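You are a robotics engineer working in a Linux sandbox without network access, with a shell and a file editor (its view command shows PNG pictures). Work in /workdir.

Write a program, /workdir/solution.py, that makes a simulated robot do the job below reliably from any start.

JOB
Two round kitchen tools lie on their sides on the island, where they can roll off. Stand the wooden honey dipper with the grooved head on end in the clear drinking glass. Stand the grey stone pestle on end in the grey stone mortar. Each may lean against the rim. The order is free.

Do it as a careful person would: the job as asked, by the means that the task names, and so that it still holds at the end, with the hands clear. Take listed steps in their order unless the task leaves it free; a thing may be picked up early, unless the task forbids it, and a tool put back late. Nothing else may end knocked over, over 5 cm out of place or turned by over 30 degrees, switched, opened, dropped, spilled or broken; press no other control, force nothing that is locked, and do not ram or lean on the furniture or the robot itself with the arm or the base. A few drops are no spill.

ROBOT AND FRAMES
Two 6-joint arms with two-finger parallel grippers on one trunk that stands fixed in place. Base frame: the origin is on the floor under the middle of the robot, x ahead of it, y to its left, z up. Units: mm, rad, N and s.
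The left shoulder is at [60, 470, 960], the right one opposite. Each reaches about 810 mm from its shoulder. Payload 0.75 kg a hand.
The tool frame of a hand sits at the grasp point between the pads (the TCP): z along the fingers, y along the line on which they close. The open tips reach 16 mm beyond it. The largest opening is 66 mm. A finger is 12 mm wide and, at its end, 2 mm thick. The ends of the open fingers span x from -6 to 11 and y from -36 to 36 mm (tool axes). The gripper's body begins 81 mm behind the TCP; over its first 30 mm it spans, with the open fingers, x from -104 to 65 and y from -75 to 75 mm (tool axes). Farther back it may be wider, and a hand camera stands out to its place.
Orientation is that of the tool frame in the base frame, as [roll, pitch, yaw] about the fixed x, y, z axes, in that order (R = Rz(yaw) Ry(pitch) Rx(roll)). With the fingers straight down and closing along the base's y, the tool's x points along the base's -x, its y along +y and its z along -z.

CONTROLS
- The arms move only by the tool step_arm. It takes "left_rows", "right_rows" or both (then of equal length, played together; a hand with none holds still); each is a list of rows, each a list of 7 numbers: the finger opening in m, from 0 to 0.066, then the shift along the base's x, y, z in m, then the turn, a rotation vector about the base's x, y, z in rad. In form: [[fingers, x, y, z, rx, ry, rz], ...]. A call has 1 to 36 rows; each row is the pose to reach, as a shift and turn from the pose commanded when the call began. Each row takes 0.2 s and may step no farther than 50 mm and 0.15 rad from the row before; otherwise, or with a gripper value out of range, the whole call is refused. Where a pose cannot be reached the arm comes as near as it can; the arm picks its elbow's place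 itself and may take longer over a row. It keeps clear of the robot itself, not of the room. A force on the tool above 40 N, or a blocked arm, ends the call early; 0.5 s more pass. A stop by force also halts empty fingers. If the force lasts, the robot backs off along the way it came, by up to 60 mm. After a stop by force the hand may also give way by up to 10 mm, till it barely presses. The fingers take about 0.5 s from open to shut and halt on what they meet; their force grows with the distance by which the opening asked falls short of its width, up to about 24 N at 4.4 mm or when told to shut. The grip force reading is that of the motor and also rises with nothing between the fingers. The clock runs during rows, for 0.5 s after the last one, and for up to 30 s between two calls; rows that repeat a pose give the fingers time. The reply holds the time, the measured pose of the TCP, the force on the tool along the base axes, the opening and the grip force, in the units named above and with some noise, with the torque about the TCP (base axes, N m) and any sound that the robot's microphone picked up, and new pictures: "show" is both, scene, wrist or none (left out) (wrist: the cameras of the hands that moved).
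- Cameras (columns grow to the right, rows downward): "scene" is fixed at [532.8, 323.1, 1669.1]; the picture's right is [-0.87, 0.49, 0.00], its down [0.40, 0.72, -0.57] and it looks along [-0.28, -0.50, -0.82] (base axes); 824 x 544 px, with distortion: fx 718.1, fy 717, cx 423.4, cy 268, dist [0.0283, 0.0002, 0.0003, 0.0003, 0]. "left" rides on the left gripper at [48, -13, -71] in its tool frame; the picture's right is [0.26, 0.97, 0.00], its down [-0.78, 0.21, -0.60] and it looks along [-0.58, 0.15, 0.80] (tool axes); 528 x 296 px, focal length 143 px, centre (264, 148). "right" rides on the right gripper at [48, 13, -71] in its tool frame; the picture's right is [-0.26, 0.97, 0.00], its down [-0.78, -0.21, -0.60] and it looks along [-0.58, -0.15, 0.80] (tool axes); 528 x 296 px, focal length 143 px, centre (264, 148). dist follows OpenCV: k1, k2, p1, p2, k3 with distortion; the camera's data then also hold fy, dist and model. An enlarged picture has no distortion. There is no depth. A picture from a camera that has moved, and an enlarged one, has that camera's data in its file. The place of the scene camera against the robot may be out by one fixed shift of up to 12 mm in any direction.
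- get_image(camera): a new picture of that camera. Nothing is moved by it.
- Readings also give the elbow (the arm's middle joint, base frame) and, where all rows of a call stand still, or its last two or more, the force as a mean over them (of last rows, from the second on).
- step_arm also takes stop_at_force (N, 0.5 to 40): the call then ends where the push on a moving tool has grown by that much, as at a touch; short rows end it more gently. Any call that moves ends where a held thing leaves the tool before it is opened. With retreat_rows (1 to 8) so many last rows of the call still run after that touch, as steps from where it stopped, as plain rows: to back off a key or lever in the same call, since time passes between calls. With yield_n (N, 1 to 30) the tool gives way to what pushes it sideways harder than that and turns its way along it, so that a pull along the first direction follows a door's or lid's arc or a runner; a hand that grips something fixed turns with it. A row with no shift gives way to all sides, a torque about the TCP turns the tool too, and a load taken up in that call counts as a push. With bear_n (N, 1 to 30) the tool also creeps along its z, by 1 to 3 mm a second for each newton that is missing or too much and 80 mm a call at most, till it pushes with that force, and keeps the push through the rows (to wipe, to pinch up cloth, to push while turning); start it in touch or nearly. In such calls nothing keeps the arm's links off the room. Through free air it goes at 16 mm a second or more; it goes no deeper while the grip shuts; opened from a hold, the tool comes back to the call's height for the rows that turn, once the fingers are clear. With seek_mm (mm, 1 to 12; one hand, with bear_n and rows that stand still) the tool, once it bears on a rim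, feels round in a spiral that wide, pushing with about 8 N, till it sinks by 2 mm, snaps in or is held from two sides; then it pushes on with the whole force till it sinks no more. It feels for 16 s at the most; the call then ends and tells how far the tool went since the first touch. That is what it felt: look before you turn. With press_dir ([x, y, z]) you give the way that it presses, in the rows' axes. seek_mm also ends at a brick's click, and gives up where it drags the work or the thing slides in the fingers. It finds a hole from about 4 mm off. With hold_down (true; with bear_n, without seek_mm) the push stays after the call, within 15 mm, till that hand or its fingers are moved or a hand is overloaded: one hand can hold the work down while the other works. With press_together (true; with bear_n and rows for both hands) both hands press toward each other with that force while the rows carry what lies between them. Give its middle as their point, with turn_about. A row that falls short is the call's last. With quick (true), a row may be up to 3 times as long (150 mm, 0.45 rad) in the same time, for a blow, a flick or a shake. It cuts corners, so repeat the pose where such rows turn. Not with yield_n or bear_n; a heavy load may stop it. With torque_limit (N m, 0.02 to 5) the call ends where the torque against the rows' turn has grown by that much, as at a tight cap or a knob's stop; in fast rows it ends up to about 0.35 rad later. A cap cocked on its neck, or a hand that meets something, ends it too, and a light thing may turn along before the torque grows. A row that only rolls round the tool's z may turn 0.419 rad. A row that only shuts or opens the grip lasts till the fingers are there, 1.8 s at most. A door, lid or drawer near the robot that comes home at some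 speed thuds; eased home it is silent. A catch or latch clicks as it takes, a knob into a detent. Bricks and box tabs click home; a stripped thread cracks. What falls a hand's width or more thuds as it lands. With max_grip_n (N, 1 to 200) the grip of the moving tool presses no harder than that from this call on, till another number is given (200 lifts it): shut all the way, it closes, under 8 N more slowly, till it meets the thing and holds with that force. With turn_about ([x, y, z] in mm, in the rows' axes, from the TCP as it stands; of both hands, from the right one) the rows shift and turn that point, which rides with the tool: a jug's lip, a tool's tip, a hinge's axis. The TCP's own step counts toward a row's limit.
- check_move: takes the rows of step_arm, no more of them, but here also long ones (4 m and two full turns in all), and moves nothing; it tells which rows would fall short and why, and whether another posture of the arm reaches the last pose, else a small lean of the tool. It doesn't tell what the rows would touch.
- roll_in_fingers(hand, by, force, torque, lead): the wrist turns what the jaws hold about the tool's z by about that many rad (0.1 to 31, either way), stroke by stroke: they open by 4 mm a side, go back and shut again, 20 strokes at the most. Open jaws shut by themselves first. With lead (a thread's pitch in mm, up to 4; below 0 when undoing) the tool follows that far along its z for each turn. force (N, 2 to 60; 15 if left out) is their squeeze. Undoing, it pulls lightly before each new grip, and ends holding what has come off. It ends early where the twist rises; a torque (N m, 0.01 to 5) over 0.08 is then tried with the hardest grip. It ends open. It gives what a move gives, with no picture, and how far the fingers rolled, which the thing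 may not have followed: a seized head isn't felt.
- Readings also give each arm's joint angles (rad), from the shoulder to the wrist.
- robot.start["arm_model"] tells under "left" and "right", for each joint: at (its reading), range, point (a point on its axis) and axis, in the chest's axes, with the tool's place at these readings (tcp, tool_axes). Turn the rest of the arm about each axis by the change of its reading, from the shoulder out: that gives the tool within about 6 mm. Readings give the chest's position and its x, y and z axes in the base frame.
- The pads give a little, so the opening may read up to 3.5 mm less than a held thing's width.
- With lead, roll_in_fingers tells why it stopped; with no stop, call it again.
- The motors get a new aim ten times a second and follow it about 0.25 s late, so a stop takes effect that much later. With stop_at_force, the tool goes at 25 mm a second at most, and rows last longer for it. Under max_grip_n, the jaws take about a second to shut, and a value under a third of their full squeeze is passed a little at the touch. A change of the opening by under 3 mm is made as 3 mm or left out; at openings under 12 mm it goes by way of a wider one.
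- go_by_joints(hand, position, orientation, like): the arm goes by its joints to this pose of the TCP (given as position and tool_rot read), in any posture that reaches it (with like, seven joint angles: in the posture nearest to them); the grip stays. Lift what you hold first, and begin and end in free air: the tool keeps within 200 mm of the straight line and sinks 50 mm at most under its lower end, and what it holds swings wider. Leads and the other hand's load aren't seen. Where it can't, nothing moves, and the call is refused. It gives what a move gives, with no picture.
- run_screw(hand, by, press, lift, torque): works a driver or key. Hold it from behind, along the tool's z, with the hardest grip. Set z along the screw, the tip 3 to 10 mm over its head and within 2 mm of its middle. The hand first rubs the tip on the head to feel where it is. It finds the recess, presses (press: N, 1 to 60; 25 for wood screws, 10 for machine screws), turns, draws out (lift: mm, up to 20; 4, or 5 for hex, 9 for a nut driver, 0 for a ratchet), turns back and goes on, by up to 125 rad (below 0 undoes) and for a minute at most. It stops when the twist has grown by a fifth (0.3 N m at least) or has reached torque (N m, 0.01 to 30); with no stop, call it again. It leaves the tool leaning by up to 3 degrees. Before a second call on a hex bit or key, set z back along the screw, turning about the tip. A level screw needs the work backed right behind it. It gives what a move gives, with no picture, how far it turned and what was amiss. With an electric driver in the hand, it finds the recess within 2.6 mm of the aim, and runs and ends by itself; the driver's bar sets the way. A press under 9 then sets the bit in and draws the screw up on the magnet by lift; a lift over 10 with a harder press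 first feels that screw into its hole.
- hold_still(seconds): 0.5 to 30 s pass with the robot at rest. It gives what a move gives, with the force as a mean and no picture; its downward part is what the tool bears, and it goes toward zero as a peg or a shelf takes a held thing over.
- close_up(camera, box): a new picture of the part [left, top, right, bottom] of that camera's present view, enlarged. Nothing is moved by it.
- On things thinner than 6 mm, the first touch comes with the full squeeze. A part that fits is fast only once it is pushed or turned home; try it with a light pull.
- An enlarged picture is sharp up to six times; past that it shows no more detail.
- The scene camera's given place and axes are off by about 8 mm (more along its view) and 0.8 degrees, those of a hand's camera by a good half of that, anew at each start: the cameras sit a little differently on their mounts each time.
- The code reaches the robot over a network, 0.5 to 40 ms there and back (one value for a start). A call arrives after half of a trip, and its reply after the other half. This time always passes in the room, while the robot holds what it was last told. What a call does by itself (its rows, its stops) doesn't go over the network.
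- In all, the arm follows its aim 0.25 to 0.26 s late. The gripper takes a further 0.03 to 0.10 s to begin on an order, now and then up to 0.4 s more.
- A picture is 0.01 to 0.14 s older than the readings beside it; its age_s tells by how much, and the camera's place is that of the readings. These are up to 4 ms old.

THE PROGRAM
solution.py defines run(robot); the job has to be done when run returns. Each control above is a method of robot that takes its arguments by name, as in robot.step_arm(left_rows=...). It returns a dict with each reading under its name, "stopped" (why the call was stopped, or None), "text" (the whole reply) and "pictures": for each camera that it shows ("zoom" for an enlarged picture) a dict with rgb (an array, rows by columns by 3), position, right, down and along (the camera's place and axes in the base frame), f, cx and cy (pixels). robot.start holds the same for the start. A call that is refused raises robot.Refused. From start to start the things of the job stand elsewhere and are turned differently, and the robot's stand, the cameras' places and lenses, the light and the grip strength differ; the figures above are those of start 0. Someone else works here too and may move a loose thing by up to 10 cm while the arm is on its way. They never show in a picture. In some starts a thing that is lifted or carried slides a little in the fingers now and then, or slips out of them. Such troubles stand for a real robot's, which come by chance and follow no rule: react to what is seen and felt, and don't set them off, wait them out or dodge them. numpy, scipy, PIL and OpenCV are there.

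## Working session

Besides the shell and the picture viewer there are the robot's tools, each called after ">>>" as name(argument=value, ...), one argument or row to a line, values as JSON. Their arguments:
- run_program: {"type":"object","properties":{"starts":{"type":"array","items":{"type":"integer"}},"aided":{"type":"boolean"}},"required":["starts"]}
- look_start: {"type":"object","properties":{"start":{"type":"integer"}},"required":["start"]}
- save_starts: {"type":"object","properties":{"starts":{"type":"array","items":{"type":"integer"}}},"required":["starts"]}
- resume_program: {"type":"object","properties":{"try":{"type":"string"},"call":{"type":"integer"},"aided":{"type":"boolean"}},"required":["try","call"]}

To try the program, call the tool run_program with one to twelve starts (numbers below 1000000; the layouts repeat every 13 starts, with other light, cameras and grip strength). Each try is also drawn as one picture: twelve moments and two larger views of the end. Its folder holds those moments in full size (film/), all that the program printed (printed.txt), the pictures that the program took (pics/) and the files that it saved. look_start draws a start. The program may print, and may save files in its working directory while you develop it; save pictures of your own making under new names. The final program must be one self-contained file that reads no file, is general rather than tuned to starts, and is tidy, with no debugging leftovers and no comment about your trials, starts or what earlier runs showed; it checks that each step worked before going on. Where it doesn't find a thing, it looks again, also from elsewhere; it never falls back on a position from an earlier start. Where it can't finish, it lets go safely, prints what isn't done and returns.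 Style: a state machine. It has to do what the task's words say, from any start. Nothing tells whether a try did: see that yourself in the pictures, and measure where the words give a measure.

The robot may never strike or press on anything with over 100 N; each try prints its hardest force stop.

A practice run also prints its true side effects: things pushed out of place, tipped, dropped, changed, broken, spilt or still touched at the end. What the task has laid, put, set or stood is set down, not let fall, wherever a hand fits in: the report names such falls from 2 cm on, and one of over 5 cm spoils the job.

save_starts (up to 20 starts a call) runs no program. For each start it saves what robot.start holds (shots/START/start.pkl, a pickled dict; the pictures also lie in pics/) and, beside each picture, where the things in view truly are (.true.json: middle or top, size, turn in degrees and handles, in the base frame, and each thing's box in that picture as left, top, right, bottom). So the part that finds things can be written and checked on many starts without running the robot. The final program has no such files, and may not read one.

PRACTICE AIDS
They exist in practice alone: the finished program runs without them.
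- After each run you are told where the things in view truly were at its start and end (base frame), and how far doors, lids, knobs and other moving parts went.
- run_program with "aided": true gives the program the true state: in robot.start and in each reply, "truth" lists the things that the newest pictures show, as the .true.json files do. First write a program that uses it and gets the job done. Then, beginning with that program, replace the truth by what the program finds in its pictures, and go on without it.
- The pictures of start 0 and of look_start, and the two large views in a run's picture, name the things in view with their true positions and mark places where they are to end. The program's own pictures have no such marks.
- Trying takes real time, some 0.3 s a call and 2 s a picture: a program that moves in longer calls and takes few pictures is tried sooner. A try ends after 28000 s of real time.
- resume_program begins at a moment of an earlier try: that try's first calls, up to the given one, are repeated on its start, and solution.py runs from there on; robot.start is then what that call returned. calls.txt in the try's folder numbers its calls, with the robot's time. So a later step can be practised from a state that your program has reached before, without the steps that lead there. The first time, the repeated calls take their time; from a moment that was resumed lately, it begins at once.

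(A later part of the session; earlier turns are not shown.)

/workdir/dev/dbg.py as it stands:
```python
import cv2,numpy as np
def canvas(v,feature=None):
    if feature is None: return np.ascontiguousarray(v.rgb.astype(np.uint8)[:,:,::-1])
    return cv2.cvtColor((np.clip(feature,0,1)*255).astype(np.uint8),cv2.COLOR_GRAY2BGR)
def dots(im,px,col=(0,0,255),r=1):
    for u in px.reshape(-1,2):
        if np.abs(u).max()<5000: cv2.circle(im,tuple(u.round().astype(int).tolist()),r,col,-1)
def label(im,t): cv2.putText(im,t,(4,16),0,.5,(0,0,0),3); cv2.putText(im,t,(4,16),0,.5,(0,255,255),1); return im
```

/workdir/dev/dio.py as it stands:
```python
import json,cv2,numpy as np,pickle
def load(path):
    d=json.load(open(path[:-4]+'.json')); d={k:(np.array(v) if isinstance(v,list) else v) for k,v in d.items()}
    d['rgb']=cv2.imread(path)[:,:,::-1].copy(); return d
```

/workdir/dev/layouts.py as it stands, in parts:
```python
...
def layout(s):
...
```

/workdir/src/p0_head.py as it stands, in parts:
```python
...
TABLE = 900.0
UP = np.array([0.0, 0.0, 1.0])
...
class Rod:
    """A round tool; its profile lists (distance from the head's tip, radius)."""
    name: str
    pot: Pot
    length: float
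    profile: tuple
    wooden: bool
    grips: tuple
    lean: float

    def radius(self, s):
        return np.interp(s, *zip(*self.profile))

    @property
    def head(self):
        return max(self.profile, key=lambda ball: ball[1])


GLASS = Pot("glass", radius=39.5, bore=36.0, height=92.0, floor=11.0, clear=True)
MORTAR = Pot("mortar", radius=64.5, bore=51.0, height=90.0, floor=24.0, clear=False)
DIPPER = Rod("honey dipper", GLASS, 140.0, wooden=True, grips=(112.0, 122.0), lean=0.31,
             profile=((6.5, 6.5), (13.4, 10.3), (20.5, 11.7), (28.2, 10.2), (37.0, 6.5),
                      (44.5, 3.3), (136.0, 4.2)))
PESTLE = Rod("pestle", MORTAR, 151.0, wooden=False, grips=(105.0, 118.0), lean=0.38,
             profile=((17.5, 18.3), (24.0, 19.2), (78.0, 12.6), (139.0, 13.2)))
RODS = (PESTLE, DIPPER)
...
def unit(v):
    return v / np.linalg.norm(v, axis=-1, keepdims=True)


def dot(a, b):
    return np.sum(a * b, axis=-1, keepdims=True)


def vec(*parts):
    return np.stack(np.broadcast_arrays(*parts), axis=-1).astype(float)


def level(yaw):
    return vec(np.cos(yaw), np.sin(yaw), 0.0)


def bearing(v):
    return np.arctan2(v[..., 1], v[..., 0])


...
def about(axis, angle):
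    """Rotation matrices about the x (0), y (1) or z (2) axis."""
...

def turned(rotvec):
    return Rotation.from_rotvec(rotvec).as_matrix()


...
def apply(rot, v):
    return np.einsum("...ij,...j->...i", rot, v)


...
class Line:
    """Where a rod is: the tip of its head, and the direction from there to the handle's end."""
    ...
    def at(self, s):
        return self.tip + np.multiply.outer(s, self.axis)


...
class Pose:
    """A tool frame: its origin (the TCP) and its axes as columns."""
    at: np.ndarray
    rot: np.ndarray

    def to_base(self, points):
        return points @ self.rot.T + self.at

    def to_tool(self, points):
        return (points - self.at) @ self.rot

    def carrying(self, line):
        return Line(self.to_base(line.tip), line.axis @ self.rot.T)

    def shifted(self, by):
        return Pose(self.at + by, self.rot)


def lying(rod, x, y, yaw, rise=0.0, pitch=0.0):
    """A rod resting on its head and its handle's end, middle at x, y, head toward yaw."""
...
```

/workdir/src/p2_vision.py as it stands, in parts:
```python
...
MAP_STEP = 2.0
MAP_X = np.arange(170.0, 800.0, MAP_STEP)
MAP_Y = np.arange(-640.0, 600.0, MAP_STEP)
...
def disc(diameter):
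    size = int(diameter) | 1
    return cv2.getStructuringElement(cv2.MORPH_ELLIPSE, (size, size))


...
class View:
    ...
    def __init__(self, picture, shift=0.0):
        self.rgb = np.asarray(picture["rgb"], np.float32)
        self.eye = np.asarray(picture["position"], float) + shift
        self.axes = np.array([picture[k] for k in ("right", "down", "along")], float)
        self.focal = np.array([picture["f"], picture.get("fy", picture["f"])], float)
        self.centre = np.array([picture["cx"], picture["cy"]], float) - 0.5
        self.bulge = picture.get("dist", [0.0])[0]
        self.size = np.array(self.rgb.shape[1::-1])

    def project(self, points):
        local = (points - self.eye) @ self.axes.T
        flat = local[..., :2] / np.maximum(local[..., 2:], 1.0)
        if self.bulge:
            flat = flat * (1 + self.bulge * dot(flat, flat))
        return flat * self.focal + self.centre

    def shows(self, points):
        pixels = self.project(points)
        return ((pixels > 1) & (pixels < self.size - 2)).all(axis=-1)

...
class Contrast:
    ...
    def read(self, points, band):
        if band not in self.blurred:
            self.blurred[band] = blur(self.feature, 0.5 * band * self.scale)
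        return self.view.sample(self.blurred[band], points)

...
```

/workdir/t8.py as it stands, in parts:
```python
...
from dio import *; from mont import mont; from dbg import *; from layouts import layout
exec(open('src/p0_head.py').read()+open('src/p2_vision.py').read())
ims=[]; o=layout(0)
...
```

View /workdir/pics/m.png

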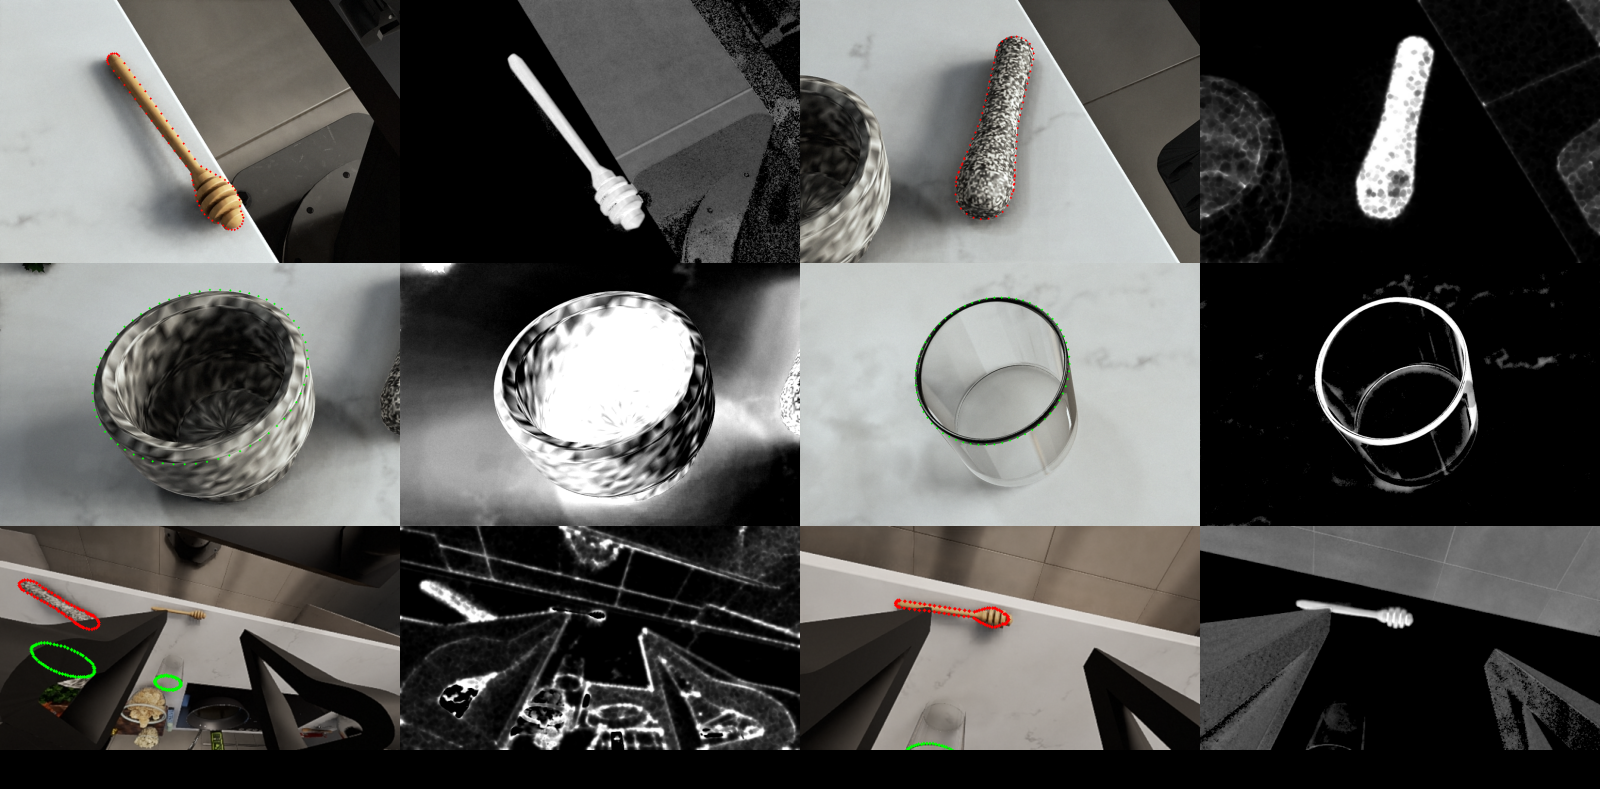

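```bash
cd /workdir
python - <<'E'
p='src/p0_head.py'; s=open(p).read()
s=s.replace('''    """A tool frame: its origin (the TCP) and its axes as columns."""''','''    """A tool frame, or an array of them: the origin (the TCP) and the axes as columns."""''')
s=s.replace('''    def to_base(self, points):
        return points @ self.rot.T + self.at

    def to_tool(self, points):
        return (points - self.at) @ self.rot

    def carrying(self, line):
        return Line(self.to_base(line.tip), line.axis @ self.rot.T)
''','''    def __getitem__(self, index):
        return Pose(self.at[index], self.rot[index])

    def to_base(self, points):
        origin = self.at if self.at.ndim == 1 else self.at[..., None, :]
        return points @ np.swapaxes(self.rot, -1, -2) + origin

    def carrying(self, line):
        return Line(self.at + apply(self.rot, line.tip), apply(self.rot, line.axis))
''')
s=s.replace('''        return self.tip + np.multiply.outer(s, self.axis)
''','''        return self.tip + np.asarray(s)[..., None] * self.axis

    def shifted(self, by):
        return Line(self.tip + by, self.axis)
''')
s=s.replace('''def bearing(v):''','''def flat(v):
    return v * [1.0, 1.0, 0.0]


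def size(v):
    return np.linalg.norm(v, axis=-1)


def bearing(v):''')
s=s.replace('''def turned(rotvec):''','''def frame(first, second):
    """Axes as columns: along first, toward second, and across both."""
    second = unit(second - dot(second, first) * first)
    first = np.broadcast_to(first, second.shape)
    return np.stack([first, second, np.cross(first, second)], axis=-1)


def turned(rotvec):''')
s=s.replace('''    grips: tuple
    lean: float
''','''    grips: tuple
    gaps: tuple
    lean: float
''')
s=s.replace('grips=(112.0, 122.0), lean=0.31,','grips=(114.0, 122.0), gaps=(48.0, 26.0), lean=0.31,')
s=s.replace('grips=(105.0, 118.0), lean=0.38,','grips=(105.0, 118.0), gaps=(66.0, 46.0), lean=0.38,')
s=s.replace('''    @property
    def head(self):
        return max(self.profile, key=lambda ball: ball[1])
''','''    @property
    def head(self):
        return max(self.profile, key=lambda ball: ball[1])

    def middle(self, line):
        return line.at(self.length / 2)

    def balls(self, line, count=7):
        """Rows of x, y, z, radius that fill the rod."""
        s = np.linspace(self.head[0] - 6, self.profile[-1][0], count)
        return np.column_stack([line.at(s), self.radius(s) + 2])
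''')
open(p,'w').write(s)
p='src/p2_vision.py'; s=open(p).read()
s=s.replace('''        flat = local[..., :2] / np.maximum(local[..., 2:], 1.0)
        if self.bulge:
            flat = flat * (1 + self.bulge * dot(flat, flat))
        return flat * self.focal + self.centre''','''        slopes = local[..., :2] / np.maximum(local[..., 2:], 1.0)
        if self.bulge:
            slopes = slopes * (1 + self.bulge * dot(slopes, slopes))
        return slopes * self.focal + self.centre''')
s=s.replace('''    size = int(diameter) | 1
    return cv2.getStructuringElement(cv2.MORPH_ELLIPSE, (size, size))''','''    return cv2.getStructuringElement(cv2.MORPH_ELLIPSE, (int(diameter) | 1,) * 2)''')
s=s.replace('self.size = np.array','self.extent = np.array').replace('self.size - 2','self.extent - 2')
open(p,'w').write(s)
E
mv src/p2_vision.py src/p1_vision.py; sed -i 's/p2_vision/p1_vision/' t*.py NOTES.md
cat > src/p2_plan.py <<'E'
# ---------------------------------------------------------------- reach and room

SHOULDER = {"left": vec(60, 470, 960), "right": vec(60, -470, 960)}
UPPER_ARM, FOREARM, HAND, ELBOW_OFFSET = 305.9, 300.0, 199.7, 0.1974
JOINT_LOW = np.array([-3.054, -1.815, 0.035, -3.054, 0.1, -3.054])
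JOINT_HIGH = np.array([3.054, 1.221, 3.106, 3.054, 2.199, 3.054])
FLANGE = about(1, np.pi / 2)
FINGERS_DOWN = about(0, np.pi)
WIDEST = 66.0
PAD = vec(3, 0, 0)
HOVER, LOW, OVER_RIM = 105.0, 35.0, 42.0
CLUTTER_TOP = TABLE + 105.0


def forward(hand, q):
    """The tool's pose and the elbow's place at joint angles q."""
    swivel = about(2, q[..., 0])
    elbow = SHOULDER[hand] + (swivel @ about(1, q[..., 1] + ELBOW_OFFSET))[..., 2] * UPPER_ARM
    forearm = swivel @ about(1, q[..., 1] + q[..., 2] - np.pi / 2)
    rot = forearm @ about(0, q[..., 3]) @ about(1, q[..., 4]) @ about(0, q[..., 5]) @ FLANGE
    return Pose(elbow + forearm[..., 0] * FOREARM + rot[..., 2] * HAND, rot), elbow


def inverse(hand, pose):
    """The joint angles for a pose, and its slack to the arm's limits (below 0: out of reach)."""
    wrist = pose.at - pose.rot[..., 2] * HAND - SHOULDER[hand]
    span, rise = size(wrist), np.arctan2(wrist[..., 2], size(flat(wrist)))
    upper, lower = (np.arccos(np.clip((a * a + span * span - b * b) / (2 * a * span), -1, 1))
                    for a, b in ((UPPER_ARM, FOREARM), (FOREARM, UPPER_ARM)))
    forearm = about(2, bearing(wrist)) @ about(1, lower - rise)
    m = np.swapaxes(forearm, -1, -2) @ pose.rot @ FLANGE.T
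    q = vec(bearing(wrist), np.pi / 2 - rise - upper - ELBOW_OFFSET, upper + lower + ELBOW_OFFSET,
            np.arctan2(m[..., 1, 0], -m[..., 2, 0]), np.arccos(np.clip(m[..., 0, 0], -1, 1)),
            np.arctan2(m[..., 0, 1], m[..., 0, 2]))
    to_limits = np.minimum(q - JOINT_LOW, JOINT_HIGH - q).min(axis=-1)
    return q, np.minimum(to_limits, (UPPER_ARM + FOREARM - span) / 100)


def slack(hand, *poses):
    return np.min([inverse(hand, pose)[1] for pose in poses], axis=0)


def hand_balls(gap):
    """Rows of x, y, z, radius that fill the hand, in tool axes."""
    finger = [(-1, 1, 14, 2), (8, 1, 14, 2), (-3, 4, 0, 5), (9, 4, 0, 5), (-8, 7, -18, 7),
              (13, 7, -18, 7), (-12, 12, -38, 11), (16, 12, -38, 11), (-16, 15, -58, 14), (16, 15, -58, 14)]
    fingers = [(x, side * (gap / 2 + y), z, r) for side in (-1, 1) for x, y, z, r in finger]
    rail = [(x, y, -96, 15) for x in (-16, 16) for y in np.linspace(-62, 62, 7)]
    cameras = [(57, -15, -81, 14), (57, 15, -81, 14), (38, 0, -88, 15)]
    cameras += [(x, y, z, 18) for x, z in ((-72, -122), (-101, -120), (-100, -137)) for y in (-8, 8)]
    return np.array(fingers + rail + cameras + [(0, 0, z, 38) for z in (-135, -170, -200)], float)


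def screened(points, eye, hand, pose, gap):
    """Which points the hand at this pose, or its forearm, hides from the eye."""
    balls = hand_balls(gap)
    elbow = forward(hand, inverse(hand, pose)[0])[1][..., None, :]
    centres = pose.to_base(balls[:, :3])
    forearm = elbow + np.linspace(0, 0.85, 6)[:, None] * (centres[..., -1:, :] - elbow)
    centres = np.concatenate([centres, forearm], axis=-2) - eye
    radii = np.concatenate([balls[:, 3] + 3, np.full(6, 42.0)])
    along = unit(points - eye) @ np.swapaxes(centres, -1, -2)
    aside = (centres ** 2).sum(axis=-1)[..., None, :] - along ** 2
    return ((aside < radii ** 2) & (along < size(points - eye)[..., None] + 5)).any(axis=-1)


@dataclass
class Room:
    """What stands on the island: upright posts (x, y, top, radius) and a map of gaps to clutter."""
    posts: np.ndarray
    clutter: np.ndarray

    def clearance(self, poses, balls, table_above=0.0):
        """The least gap of the balls to anything; those up to table_above in size may touch the top."""
        points, radii = poses.to_base(balls[:, :3]), balls[:, 3]
        x, y, z = np.moveaxis(points, -1, 0)
        i, j = (np.clip((v - grid[0]) / MAP_STEP, 0, len(grid) - 1).astype(int)
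                for v, grid in ((x, MAP_X), (y, MAP_Y)))
        sides = [(self.clutter[i, j], CLUTTER_TOP)]
        sides += [(np.hypot(x - px, y - py) - radius, top) for px, py, top, radius in self.posts]
        gaps = np.where(radii > table_above, z - TABLE, np.inf)
        for aside, top in sides:
            gaps = np.minimum(gaps, np.where((aside > 0) & (z > top), np.hypot(aside, z - top),
                                             np.maximum(aside, z - top)))
        return (gaps - radii).min(axis=-1)


# ---------------------------------------------------------------- planning

@dataclass
class Stand:
    """How a held rod is stood up: the hand's poses over the pot, down in it and leant on the rim."""
    merit: float
    over: Pose
    down: Pose
    leant: Pose


@dataclass(frozen=True)
class Grip:
    """How a hand takes a lying rod.

    side: +1 with the head toward the tool's x, else -1. s: the distance from the head's tip.
    tilt: of the fingers toward the head; roll: about the rod; skew: about the vertical.
    draw: how far the hovering hand stays back toward its shoulder."""
    hand: str
    side: int
    s: float
    tilt: float
    gap: float = WIDEST
    roll: float = 0.0
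    skew: float = 0.0
    draw: float = 0.0

    def pose(self, rod, line):
        """The hand's pose round the rod, with the fingertips on the island."""
        yaw = bearing(-line.axis) + self.skew + (0.0 if self.side > 0 else np.pi)
        rot = about(2, yaw) @ FINGERS_DOWN @ about(0, self.roll) @ about(1, self.side * self.tilt)
        tips = vec(np.array([-5, 5])[:, None], np.array([-1, 1]) * (rod.radius(self.s) + 1), 16)
        lowest = (rot[..., 2, :] @ tips.reshape(4, 3).T).min(axis=-1)
        depth = (line.at(self.s)[2] + lowest - TABLE) / rot[..., 2, 2]
        return Pose(line.at(self.s) - apply(rot, PAD + vec(0, 0, depth)), rot)

    def hover(self, pose):
        return pose.shifted(UP * HOVER + unit(flat(SHOULDER[self.hand] - pose.at))
                            * np.asarray(self.draw)[..., None])

    def rate(self, rod, line, room):
        """The merit of this grip, or minus infinity where it can't be made."""
        pose = self.pose(rod, line)
        low, hover = pose.shifted(UP * LOW), self.hover(pose)
        way = [pose, low, Pose((low.at + hover.at) / 2, pose.rot)]
        free = np.min([room.clearance(p, hand_balls(self.gap), 8.0) for p in way], axis=0)
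        spare = slack(self.hand, pose, hover)
        merit = (np.minimum(free, 24) + 50 * np.minimum(spare, 0.25) - 0.03 * self.draw
                 - (25 if rod.wooden else 15) * np.abs(self.roll) - 30 * np.abs(self.skew)
                 - 0.15 * (WIDEST - self.gap))
        return np.where((free > 1) & (spare > 0.04), merit, -np.inf)


def held_line(pose, line):
    """A rod in tool axes, once the fingers have shut on it and squared it."""
    tip, axis = (line.tip - pose.at) @ pose.rot, line.axis @ pose.rot
    return Line(tip * [1, 0, 1], unit(axis * [1, 0, 1]))


def plan_stand(hand, rod, held, rim, room, eye):
    """The best way to stand the held rod in the pot whose rim's middle is given, or None."""
    pot = rod.pot
    turn, veer = np.array(list(product(np.radians(np.arange(-75, 76, 15)),
                                       np.radians([0, -45, 45, -90, 90, 180])))).T
    heading = bearing(rim - SHOULDER[hand]) + turn
    toward = level(heading + veer)
    axis = np.cos(rod.lean) * UP + np.sin(rod.lean) * toward
    rot = frame(axis, level(heading)) @ frame(held.axis, UP).T
    head = rim + UP * (pot.floor - pot.height + rod.head[0] * np.cos(rod.lean))
    down = Pose(head - apply(rot, held.at(rod.head[0])), rot)
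    over = down.shifted(UP * (pot.height - pot.floor + OVER_RIM))
    shaft = (rim[2] - head[2]) * np.tan(rod.lean) + rod.radius(85) / np.cos(rod.lean)
    leant = down.shifted(toward * (pot.bore - shaft))
    balls = hand_balls(2 * rod.radius(110) + 16)
    free = np.min([room.clearance(pose, balls) for pose in (down, leant)], axis=0)
    spare = slack(hand, over, leant, leant.shifted(withdrawal(leant)))
    shown = 1 - screened(over.to_base(held.at(np.linspace(5, 85, 6))), eye, hand, over, 20).mean(axis=-1)
    merit = (np.minimum(free, 24) + 40 * np.minimum(spare, 0.3) + 14 * shown - 2 * np.abs(turn)
             - 5 * np.abs(np.sin(veer)) - 1.5 * np.abs(veer))
    merit = np.where((free > 1) & (spare > 0.04), merit, -np.inf)
    k = merit.argmax()
    return Stand(merit[k], over[k], down[k], leant[k]) if np.isfinite(merit[k]) else None


def withdrawal(pose):
    """The shift that takes the open fingers off a standing rod."""
    return UP * 15 - pose.rot[..., 2] * 65


def plan_grip(rod, line, rim, room, eye):
    """The best grip on the lying rod from which it can be stood in its pot, or None."""
    roll, skew, draw = np.array(list(product((0, -0.15, 0.15, -0.3, 0.3, -0.45, 0.45),
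                                             (0, -0.12, 0.12), (0, 35, 70)))).T
    best, best_merit = None, -np.inf
    for hand, side, s, tilt in product(SHOULDER, (1, -1), rod.grips, (-0.15, 0.0, 0.17, 0.34, 0.5)):
        plain = Grip(hand, side, s, tilt)
        choices = [replace(plain, gap=gap, roll=roll, skew=skew, draw=draw) for gap in rod.gaps]
        merits = np.array([choice.rate(rod, line, room) for choice in choices])
        if not np.isfinite(merits.max()):
            continue
        stand = plan_stand(hand, rod, held_line(plain.pose(rod, line), line), rim, room, eye)
        if stand is None:
            continue
        merit = merits.max() + stand.merit + 6 * side - 0.25 * (s - rod.grips[0]) - 4 * abs(tilt - 0.25)
        if merit > best_merit:
            g, k = np.unravel_index(merits.argmax(), merits.shape)
            best_merit, best = merit, replace(choices[g], roll=roll[k], skew=skew[k], draw=draw[k])
    return best


def plan_swing(hand, start, end, room, balls):
    """A way between two poses by the joints, raised at the shoulder as far as the room needs."""
    first, last = inverse(hand, start)[0], inverse(hand, end)[0]

    def way(t, lift):
        q = first + t[:, None] * (last - first)
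        q[:, 1] -= lift * np.sqrt(np.sin(np.pi * t).clip(0))
        return forward(hand, q)[0]

    def cost(lift):
        return np.sum((40 - room.clearance(way(np.linspace(0, 1, 30), lift), balls)).clip(0) ** 2) + 900 * lift

    lift = min((0.0, 0.06, 0.12, 0.2, 0.3, 0.45), key=cost)
    return way(np.linspace(0, 1, 400), lift)


E
cat > t9.py <<'E'
import sys,time,glob; sys.path.insert(0,'dev')
from dio import *; from layouts import layout
exec(''.join(open(f).read() for f in sorted(glob.glob('src/p[012]*.py'))))
rng=np.random.default_rng(1)
def setup(s,rod,move):
    o=layout(s); eye=np.array(pickle.load(open(f'shots/{s}/start.pkl','rb'))['pictures']['scene']['position'])
    pots={GLASS:vec(*o['tumbler'][0][:2],992),MORTAR:vec(*o['mortar'][0][:2],990)}
    L={r:lying(r,*o[r.name][0][:2],np.radians(o[r.name][1])) for r in RODS}
    posts=[(*c,p.radius) for p,c in pots.items()]+[(x,y,z+r,r) for k in RODS if k is not rod for x,y,z,r in k.balls(L[k])]
    room=Room(np.array(posts),np.hypot(MAP_X[:,None]-706,MAP_Y+46)-95)
    line=L[rod]
    while move:
        d=rng.uniform(-90,90,2); line=lying(rod,*(np.array(o[rod.name][0][:2])+d),np.radians(o[rod.name][1])+rng.normal()*.6)
        if rod.balls(line)[:,0].min()>290 and room.clearance(Pose(np.zeros(3),np.eye(3)),rod.balls(line),99)>2: break
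    return line,pots[rod.pot],room,eye
def info(rod,line,rim,room,eye):
    g=plan_grip(rod,line,rim,room,eye)
    if g is None: return None,0,0,0,0
    P=g.pose(rod,line); held=held_line(P,line); st=plan_stand(g.hand,rod,held,rim,room,eye)
    if st is None: return None,0,0,0,0
    return g,room.clearance(P,hand_balls(g.gap),8),slack(g.hand,P,g.hover(P)),room.clearance(st.leant,hand_balls(30)),1-screened(st.over.to_base(held.at(np.linspace(5,85,6))),eye,g.hand,st.over,20).mean()
for s in range(13):
    for rod in RODS:
        t=time.time(); g,a,b,c,d=info(rod,*setup(s,rod,False))
        print(s,rod.name[:6],g and (g.hand[0],g.side,g.s,g.tilt,g.gap,float(g.roll),float(g.skew),float(g.draw)),'free %.0f slack %.2f stand %.0f vis %.1f'%(a,b,c,d),round(time.time()-t,1))
for rod in RODS:
    R=[info(rod,*setup(s%13,rod,True)) for s in range(130)]
    print(rod.name,'none',sum(r[0] is None for r in R),'side-',sum(r[0] is not None and r[0].side<0 for r in R),'free',np.percentile([r[1] for r in R if r[0]],[2,5,10,25]).round(),'stand',np.percentile([r[3] for r in R if r[0]],[2,5,10,25]).round(),'vis',np.percentile([r[4] for r in R if r[0]],[2,5,10,25]).round(1))
E
time python t9.py
```

```text
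0 pestle ('r', 1, 118.0, 0.34, 66.0, 0.0, 0.0, 0.0) free 37 slack 0.46 stand 31 vis 1.0 0.3
0 honey  ('r', 1, 122.0, 0.34, 48.0, 0.0, 0.0, 0.0) free 37 slack 0.66 stand 29 vis 1.0 0.4
1 pestle ('r', 1, 118.0, 0.17, 66.0, 0.0, 0.0, 0.0) free 41 slack 0.56 stand 22 vis 1.0 0.3
1 honey  ('l', 1, 122.0, 0.5, 48.0, 0.0, 0.0, 0.0) free 32 slack 0.19 stand 29 vis 1.0 0.3
2 pestle ('r', 1, 118.0, 0.34, 66.0, 0.0, 0.0, 0.0) free 37 slack 0.62 stand 31 vis 0.8 0.3
2 honey  ('l', 1, 122.0, 0.5, 48.0, 0.0, 0.0, 0.0) free 32 slack 0.59 stand 29 vis 1.0 0.3
3 pestle ('r', 1, 118.0, 0.34, 66.0, 0.0, 0.0, 0.0) free 37 slack 0.82 stand 31 vis 0.8 0.3
3 honey  ('r', 1, 122.0, 0.34, 48.0, 0.0, 0.0, 0.0) free 25 slack 0.43 stand 29 vis 1.0 0.3
4 pestle ('r', 1, 118.0, 0.34, 66.0, 0.0, 0.0, 0.0) free 25 slack 0.46 stand 31 vis 1.0 0.3
4 honey  ('l', 1, 114.0, 0.5, 48.0, 0.15, 0.12, 0.0) free 26 slack 0.24 stand 21 vis 0.8 0.3
5 pestle ('r', 1, 118.0, 0.34, 66.0, 0.0, 0.0, 0.0) free 37 slack 0.47 stand 31 vis 1.0 0.3
5 honey  ('l', 1, 122.0, 0.5, 48.0, 0.0, 0.12, 0.0) free 27 slack 0.54 stand 28 vis 1.0 0.4
6 pestle ('r', 1, 118.0, 0.34, 66.0, 0.0, 0.0, 0.0) free 37 slack 0.48 stand 31 vis 1.0 0.6
6 honey  ('l', 1, 114.0, 0.17, 48.0, 0.15, 0.0, 0.0) free 26 slack 0.88 stand 18 vis 1.0 0.3
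7 pestle ('r', 1, 118.0, 0.34, 66.0, 0.0, 0.0, 0.0) free 37 slack 0.28 stand 27 vis 1.0 0.6
7 honey  ('l', 1, 122.0, 0.34, 48.0, 0.0, 0.0, 0.0) free 37 slack 0.67 stand 29 vis 1.0 0.4
8 pestle ('r', 1, 118.0, 0.34, 66.0, 0.0, 0.0, 0.0) free 37 slack 0.72 stand 31 vis 1.0 0.4
8 honey  ('r', 1, 122.0, 0.17, 48.0, 0.0, 0.0, 35.0) free 33 slack 0.35 stand 27 vis 1.0 0.3
9 pestle ('r', 1, 118.0, 0.34, 66.0, 0.0, 0.0, 0.0) free 37 slack 0.73 stand 27 vis 1.0 0.3
9 honey  ('l', 1, 122.0, 0.17, 48.0, 0.15, 0.0, 70.0) free 27 slack 0.23 stand 21 vis 1.0 0.3
10 pestle ('r', 1, 118.0, 0.34, 66.0, 0.0, 0.0, 0.0) free 34 slack 0.76 stand 31 vis 1.0 0.3
10 honey  ('l', 1, 122.0, 0.17, 48.0, 0.0, 0.0, 0.0) free 30 slack 0.26 stand 26 vis 1.0 0.3
11 pestle ('r', -1, 105.0, 0.0, 46.0, -0.15, 0.0, 35.0) free 15 slack 0.24 stand 10 vis 1.0 0.3
11 honey  ('r', 1, 122.0, 0.34, 48.0, 0.15, 0.0, 70.0) free 31 slack 0.23 stand 29 vis 1.0 0.4
12 pestle ('r', 1, 118.0, 0.34, 66.0, 0.0, 0.0, 0.0) free 37 slack 0.63 stand 31 vis 1.0 0.3
12 honey  ('l', 1, 122.0, 0.5, 48.0, 0.0, 0.0, 0.0) free 32 slack 0.71 stand 29 vis 1.0 0.3
pestle none 1 side- 7 free [ 8. 13. 19. 25.] stand [ 7. 20. 22. 23.] vis [0.8 0.8 0.8 1. ]
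honey dipper none 2 side- 3 free [ 3.  5. 17. 25.] stand [ 9. 15. 20. 28.] vis [0.8 1.  1.  1. ]
real	1m31.276s
user	1m26.939s
sys	0m0.239s
```

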